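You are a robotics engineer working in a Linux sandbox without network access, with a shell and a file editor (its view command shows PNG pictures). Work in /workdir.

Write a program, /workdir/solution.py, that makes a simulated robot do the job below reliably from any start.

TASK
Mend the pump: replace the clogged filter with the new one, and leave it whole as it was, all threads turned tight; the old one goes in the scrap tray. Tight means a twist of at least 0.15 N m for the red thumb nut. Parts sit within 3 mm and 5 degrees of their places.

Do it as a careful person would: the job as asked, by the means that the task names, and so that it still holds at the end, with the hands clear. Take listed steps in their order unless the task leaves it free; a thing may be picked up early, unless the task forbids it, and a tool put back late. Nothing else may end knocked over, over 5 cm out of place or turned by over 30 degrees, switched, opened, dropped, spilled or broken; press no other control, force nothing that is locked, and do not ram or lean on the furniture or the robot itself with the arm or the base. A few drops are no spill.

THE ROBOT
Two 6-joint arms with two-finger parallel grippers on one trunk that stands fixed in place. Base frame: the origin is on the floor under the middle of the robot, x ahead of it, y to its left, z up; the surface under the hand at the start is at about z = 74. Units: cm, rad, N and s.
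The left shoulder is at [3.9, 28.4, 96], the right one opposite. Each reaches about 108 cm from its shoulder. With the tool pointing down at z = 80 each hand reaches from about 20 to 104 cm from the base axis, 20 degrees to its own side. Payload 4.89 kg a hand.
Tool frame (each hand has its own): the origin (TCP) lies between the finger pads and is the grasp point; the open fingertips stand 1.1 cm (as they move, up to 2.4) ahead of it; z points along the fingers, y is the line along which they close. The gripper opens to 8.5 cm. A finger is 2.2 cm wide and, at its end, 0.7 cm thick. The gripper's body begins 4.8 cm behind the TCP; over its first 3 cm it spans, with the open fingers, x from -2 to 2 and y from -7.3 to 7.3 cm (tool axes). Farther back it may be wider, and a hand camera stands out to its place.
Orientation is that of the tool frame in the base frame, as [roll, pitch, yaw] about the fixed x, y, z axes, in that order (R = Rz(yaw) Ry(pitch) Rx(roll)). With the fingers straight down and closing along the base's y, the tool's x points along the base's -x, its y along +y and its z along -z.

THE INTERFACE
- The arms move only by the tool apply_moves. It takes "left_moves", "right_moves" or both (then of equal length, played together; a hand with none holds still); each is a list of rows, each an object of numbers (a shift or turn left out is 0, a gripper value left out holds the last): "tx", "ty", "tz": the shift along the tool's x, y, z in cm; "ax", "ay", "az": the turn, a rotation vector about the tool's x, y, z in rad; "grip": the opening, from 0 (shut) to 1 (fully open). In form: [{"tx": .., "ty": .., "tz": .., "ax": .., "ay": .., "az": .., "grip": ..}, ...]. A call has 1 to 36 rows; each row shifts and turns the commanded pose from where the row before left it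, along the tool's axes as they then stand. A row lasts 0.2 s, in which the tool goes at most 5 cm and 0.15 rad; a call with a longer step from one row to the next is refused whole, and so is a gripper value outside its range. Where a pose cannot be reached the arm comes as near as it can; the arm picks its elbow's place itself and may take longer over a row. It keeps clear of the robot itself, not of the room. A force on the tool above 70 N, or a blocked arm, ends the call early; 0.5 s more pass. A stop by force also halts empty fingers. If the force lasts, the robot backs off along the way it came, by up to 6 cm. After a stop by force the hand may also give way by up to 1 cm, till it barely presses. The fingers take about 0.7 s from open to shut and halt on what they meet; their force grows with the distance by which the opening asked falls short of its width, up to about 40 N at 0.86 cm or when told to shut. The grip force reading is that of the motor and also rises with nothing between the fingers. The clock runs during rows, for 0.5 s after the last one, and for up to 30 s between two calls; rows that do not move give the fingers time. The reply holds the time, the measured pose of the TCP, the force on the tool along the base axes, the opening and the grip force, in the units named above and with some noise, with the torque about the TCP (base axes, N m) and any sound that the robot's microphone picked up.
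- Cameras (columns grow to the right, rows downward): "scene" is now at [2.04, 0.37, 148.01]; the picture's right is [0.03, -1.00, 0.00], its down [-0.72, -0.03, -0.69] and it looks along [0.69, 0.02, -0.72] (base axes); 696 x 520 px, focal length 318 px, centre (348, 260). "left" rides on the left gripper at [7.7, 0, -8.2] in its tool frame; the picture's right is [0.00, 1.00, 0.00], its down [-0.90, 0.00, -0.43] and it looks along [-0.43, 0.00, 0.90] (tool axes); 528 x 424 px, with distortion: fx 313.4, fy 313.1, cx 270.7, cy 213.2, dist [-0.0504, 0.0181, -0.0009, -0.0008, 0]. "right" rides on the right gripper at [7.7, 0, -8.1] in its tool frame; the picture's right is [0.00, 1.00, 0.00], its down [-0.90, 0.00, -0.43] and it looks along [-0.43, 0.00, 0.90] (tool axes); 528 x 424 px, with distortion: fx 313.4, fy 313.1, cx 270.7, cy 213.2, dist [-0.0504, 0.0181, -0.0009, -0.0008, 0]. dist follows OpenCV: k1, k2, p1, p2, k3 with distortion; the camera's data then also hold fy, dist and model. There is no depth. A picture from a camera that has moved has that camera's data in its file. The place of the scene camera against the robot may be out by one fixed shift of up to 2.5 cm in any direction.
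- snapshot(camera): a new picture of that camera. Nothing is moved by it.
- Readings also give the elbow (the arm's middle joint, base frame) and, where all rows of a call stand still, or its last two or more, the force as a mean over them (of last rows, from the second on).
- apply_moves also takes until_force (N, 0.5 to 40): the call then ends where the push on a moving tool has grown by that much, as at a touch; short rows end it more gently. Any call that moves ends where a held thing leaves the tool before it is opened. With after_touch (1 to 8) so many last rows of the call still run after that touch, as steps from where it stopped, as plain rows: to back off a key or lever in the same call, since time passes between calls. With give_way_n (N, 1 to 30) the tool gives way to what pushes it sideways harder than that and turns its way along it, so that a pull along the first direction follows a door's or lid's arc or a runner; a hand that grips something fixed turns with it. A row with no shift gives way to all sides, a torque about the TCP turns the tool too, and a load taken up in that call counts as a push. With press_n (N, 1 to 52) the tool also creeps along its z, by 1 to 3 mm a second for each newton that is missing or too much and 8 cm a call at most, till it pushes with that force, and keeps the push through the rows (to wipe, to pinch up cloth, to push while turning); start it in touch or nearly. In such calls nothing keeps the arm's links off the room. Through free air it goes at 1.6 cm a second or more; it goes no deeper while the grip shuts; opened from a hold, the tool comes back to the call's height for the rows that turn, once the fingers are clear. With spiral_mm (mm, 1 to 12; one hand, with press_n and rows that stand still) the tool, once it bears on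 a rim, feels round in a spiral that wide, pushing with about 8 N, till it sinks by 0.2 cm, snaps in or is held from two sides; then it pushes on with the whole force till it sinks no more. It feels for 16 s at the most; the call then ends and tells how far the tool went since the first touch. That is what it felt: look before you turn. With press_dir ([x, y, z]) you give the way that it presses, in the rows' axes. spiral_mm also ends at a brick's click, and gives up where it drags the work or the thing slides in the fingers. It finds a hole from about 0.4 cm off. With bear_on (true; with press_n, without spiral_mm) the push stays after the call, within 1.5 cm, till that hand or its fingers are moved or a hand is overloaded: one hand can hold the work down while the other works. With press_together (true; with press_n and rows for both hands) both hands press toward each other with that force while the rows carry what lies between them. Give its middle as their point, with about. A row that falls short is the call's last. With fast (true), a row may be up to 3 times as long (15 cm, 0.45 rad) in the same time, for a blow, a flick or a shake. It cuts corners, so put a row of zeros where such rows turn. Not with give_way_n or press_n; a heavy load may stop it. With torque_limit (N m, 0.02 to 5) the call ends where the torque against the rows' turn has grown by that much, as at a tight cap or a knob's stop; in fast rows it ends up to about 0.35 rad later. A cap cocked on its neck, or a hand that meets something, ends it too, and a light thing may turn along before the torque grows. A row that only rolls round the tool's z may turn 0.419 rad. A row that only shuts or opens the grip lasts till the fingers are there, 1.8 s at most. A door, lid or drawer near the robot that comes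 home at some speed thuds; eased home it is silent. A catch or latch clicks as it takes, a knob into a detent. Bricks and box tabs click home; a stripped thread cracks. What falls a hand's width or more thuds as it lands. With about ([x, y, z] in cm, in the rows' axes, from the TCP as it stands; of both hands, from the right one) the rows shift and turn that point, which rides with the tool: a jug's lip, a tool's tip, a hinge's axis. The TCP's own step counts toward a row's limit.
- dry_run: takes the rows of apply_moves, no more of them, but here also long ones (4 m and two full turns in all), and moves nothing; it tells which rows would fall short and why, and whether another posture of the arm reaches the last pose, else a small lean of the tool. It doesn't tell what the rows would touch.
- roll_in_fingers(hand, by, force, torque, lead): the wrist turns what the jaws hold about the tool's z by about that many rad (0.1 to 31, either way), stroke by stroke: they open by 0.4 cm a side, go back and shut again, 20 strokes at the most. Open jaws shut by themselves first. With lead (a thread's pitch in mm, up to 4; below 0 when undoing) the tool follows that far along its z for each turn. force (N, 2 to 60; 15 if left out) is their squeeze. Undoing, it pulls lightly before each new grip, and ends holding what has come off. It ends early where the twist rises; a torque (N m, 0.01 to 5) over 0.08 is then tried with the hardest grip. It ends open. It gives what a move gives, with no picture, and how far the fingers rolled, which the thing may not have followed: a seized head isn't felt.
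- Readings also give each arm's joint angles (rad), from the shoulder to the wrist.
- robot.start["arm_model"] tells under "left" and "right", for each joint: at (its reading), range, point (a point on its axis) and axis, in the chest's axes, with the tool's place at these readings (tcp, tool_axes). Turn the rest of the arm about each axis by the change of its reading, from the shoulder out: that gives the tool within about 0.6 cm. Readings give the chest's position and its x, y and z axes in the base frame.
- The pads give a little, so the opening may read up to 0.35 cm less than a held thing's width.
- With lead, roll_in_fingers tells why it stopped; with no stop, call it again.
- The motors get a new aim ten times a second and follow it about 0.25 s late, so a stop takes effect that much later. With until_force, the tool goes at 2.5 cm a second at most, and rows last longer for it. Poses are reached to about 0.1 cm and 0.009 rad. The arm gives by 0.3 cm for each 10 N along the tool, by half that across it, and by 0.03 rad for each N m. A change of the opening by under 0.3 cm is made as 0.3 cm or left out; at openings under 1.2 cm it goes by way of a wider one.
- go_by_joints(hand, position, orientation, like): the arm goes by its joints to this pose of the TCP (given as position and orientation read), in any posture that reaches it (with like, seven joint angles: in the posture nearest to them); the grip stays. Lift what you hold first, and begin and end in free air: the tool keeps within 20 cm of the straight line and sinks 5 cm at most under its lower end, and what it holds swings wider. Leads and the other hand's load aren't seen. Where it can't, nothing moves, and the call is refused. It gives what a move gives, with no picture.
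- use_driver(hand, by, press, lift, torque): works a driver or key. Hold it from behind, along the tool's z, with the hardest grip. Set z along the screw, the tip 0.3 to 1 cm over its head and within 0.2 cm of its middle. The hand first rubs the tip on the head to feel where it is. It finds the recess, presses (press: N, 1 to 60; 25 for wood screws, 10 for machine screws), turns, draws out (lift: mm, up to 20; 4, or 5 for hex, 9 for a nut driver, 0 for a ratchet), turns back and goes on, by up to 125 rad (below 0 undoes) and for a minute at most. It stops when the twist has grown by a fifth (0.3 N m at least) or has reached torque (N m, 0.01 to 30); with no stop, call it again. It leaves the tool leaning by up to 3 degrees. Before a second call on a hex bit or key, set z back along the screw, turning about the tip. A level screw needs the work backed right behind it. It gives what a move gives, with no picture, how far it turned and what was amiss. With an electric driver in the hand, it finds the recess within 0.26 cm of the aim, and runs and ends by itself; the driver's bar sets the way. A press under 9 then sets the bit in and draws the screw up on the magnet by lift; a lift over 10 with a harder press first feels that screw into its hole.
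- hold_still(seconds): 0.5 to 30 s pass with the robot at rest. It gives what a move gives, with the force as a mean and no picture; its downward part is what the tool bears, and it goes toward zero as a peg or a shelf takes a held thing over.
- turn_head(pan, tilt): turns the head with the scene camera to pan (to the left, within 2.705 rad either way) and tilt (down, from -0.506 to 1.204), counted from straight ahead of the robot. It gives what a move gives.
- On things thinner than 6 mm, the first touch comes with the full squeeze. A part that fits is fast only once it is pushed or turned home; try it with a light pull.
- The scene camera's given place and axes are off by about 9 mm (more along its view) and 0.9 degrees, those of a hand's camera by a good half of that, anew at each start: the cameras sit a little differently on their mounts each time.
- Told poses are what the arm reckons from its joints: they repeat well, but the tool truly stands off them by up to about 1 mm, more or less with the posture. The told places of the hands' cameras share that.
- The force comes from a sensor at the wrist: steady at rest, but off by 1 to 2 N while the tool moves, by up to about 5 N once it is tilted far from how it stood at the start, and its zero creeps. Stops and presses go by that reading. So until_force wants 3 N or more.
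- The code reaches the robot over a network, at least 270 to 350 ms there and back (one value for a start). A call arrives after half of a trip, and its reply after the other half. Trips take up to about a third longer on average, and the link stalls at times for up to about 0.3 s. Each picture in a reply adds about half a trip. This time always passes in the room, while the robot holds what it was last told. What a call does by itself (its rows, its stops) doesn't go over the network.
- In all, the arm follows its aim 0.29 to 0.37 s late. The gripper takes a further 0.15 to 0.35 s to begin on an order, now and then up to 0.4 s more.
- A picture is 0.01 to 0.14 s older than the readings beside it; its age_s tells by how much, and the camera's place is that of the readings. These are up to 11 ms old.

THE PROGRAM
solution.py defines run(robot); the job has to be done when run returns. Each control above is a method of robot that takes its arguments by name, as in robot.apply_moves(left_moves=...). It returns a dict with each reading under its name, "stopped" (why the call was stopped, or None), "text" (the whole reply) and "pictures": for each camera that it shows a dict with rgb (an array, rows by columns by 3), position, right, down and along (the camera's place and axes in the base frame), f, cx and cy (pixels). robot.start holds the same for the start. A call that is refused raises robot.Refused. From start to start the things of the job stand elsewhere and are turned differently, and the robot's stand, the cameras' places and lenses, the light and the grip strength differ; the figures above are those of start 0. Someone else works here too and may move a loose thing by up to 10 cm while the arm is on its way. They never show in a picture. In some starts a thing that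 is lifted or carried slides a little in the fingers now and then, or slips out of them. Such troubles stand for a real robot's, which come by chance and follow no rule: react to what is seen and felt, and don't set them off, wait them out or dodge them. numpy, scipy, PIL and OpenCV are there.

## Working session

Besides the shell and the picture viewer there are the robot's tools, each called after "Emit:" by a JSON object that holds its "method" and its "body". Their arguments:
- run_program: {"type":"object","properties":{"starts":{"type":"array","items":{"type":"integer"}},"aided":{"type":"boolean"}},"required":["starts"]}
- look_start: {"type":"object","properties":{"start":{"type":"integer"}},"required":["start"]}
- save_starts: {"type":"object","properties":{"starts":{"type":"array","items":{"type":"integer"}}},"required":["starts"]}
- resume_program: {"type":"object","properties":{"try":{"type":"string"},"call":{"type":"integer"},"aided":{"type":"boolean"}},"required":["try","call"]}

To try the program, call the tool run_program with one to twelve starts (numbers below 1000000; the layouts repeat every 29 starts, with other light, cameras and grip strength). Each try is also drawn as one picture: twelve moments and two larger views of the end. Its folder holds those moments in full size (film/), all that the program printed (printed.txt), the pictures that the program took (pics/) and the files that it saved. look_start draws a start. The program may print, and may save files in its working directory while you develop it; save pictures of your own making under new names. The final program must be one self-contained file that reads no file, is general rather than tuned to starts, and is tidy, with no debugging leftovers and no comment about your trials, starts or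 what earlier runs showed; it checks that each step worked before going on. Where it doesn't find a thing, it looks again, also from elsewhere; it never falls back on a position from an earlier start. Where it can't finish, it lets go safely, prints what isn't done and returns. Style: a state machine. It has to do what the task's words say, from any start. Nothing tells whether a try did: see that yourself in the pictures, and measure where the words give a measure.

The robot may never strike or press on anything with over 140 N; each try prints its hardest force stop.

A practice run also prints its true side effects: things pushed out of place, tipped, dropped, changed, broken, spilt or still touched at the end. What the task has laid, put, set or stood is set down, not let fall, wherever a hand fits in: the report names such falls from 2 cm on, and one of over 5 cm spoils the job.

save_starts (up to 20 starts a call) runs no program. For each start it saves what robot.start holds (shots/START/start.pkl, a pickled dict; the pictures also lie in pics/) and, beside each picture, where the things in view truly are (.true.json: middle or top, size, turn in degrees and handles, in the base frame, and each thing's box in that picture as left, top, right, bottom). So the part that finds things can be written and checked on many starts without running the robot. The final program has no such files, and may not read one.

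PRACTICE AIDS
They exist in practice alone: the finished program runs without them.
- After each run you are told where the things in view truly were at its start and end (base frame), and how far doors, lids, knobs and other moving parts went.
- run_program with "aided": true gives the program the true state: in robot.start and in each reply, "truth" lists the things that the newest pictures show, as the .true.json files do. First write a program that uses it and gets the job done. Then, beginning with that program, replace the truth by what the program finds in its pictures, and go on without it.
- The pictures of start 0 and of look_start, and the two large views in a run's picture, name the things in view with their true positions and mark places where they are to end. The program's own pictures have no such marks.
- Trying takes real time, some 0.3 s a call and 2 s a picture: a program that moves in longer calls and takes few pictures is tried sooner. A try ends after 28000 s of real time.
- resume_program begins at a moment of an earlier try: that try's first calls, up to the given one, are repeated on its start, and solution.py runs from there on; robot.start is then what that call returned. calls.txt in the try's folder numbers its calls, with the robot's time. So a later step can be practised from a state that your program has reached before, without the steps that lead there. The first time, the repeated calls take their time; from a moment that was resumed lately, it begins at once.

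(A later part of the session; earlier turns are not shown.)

View /workdir/v/slips.png

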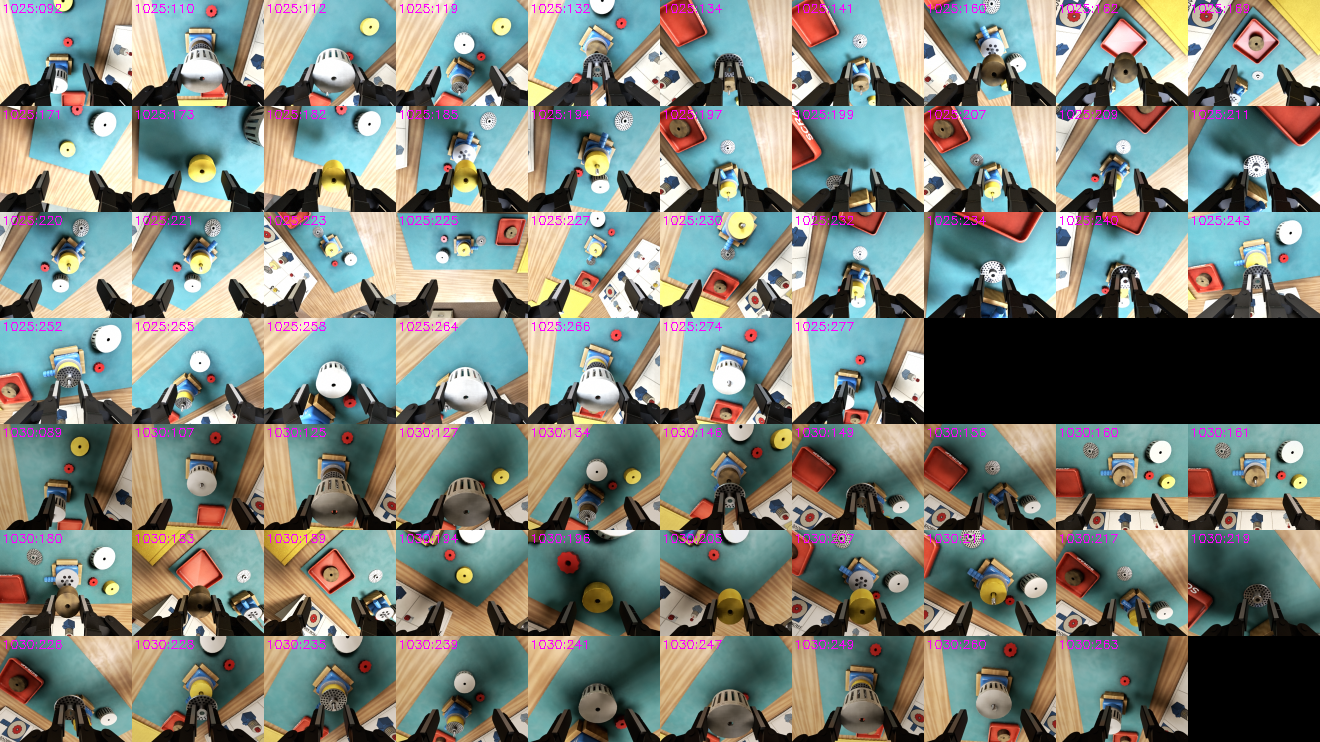

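```bash
cd /workdir && md5sum solution.py dev/final_v2.py runs/030_start1043/solution.py && python3 -c "import solution" && tail -3 solution.py
```

```text
e20bf289ee30438f593e18e8b80e7c52  solution.py
e20bf289ee30438f593e18e8b80e7c52  dev/final_v2.py
e20bf289ee30438f593e18e8b80e7c52  runs/030_start1043/solution.py

def run(robot):
    Mender(robot).run()
```

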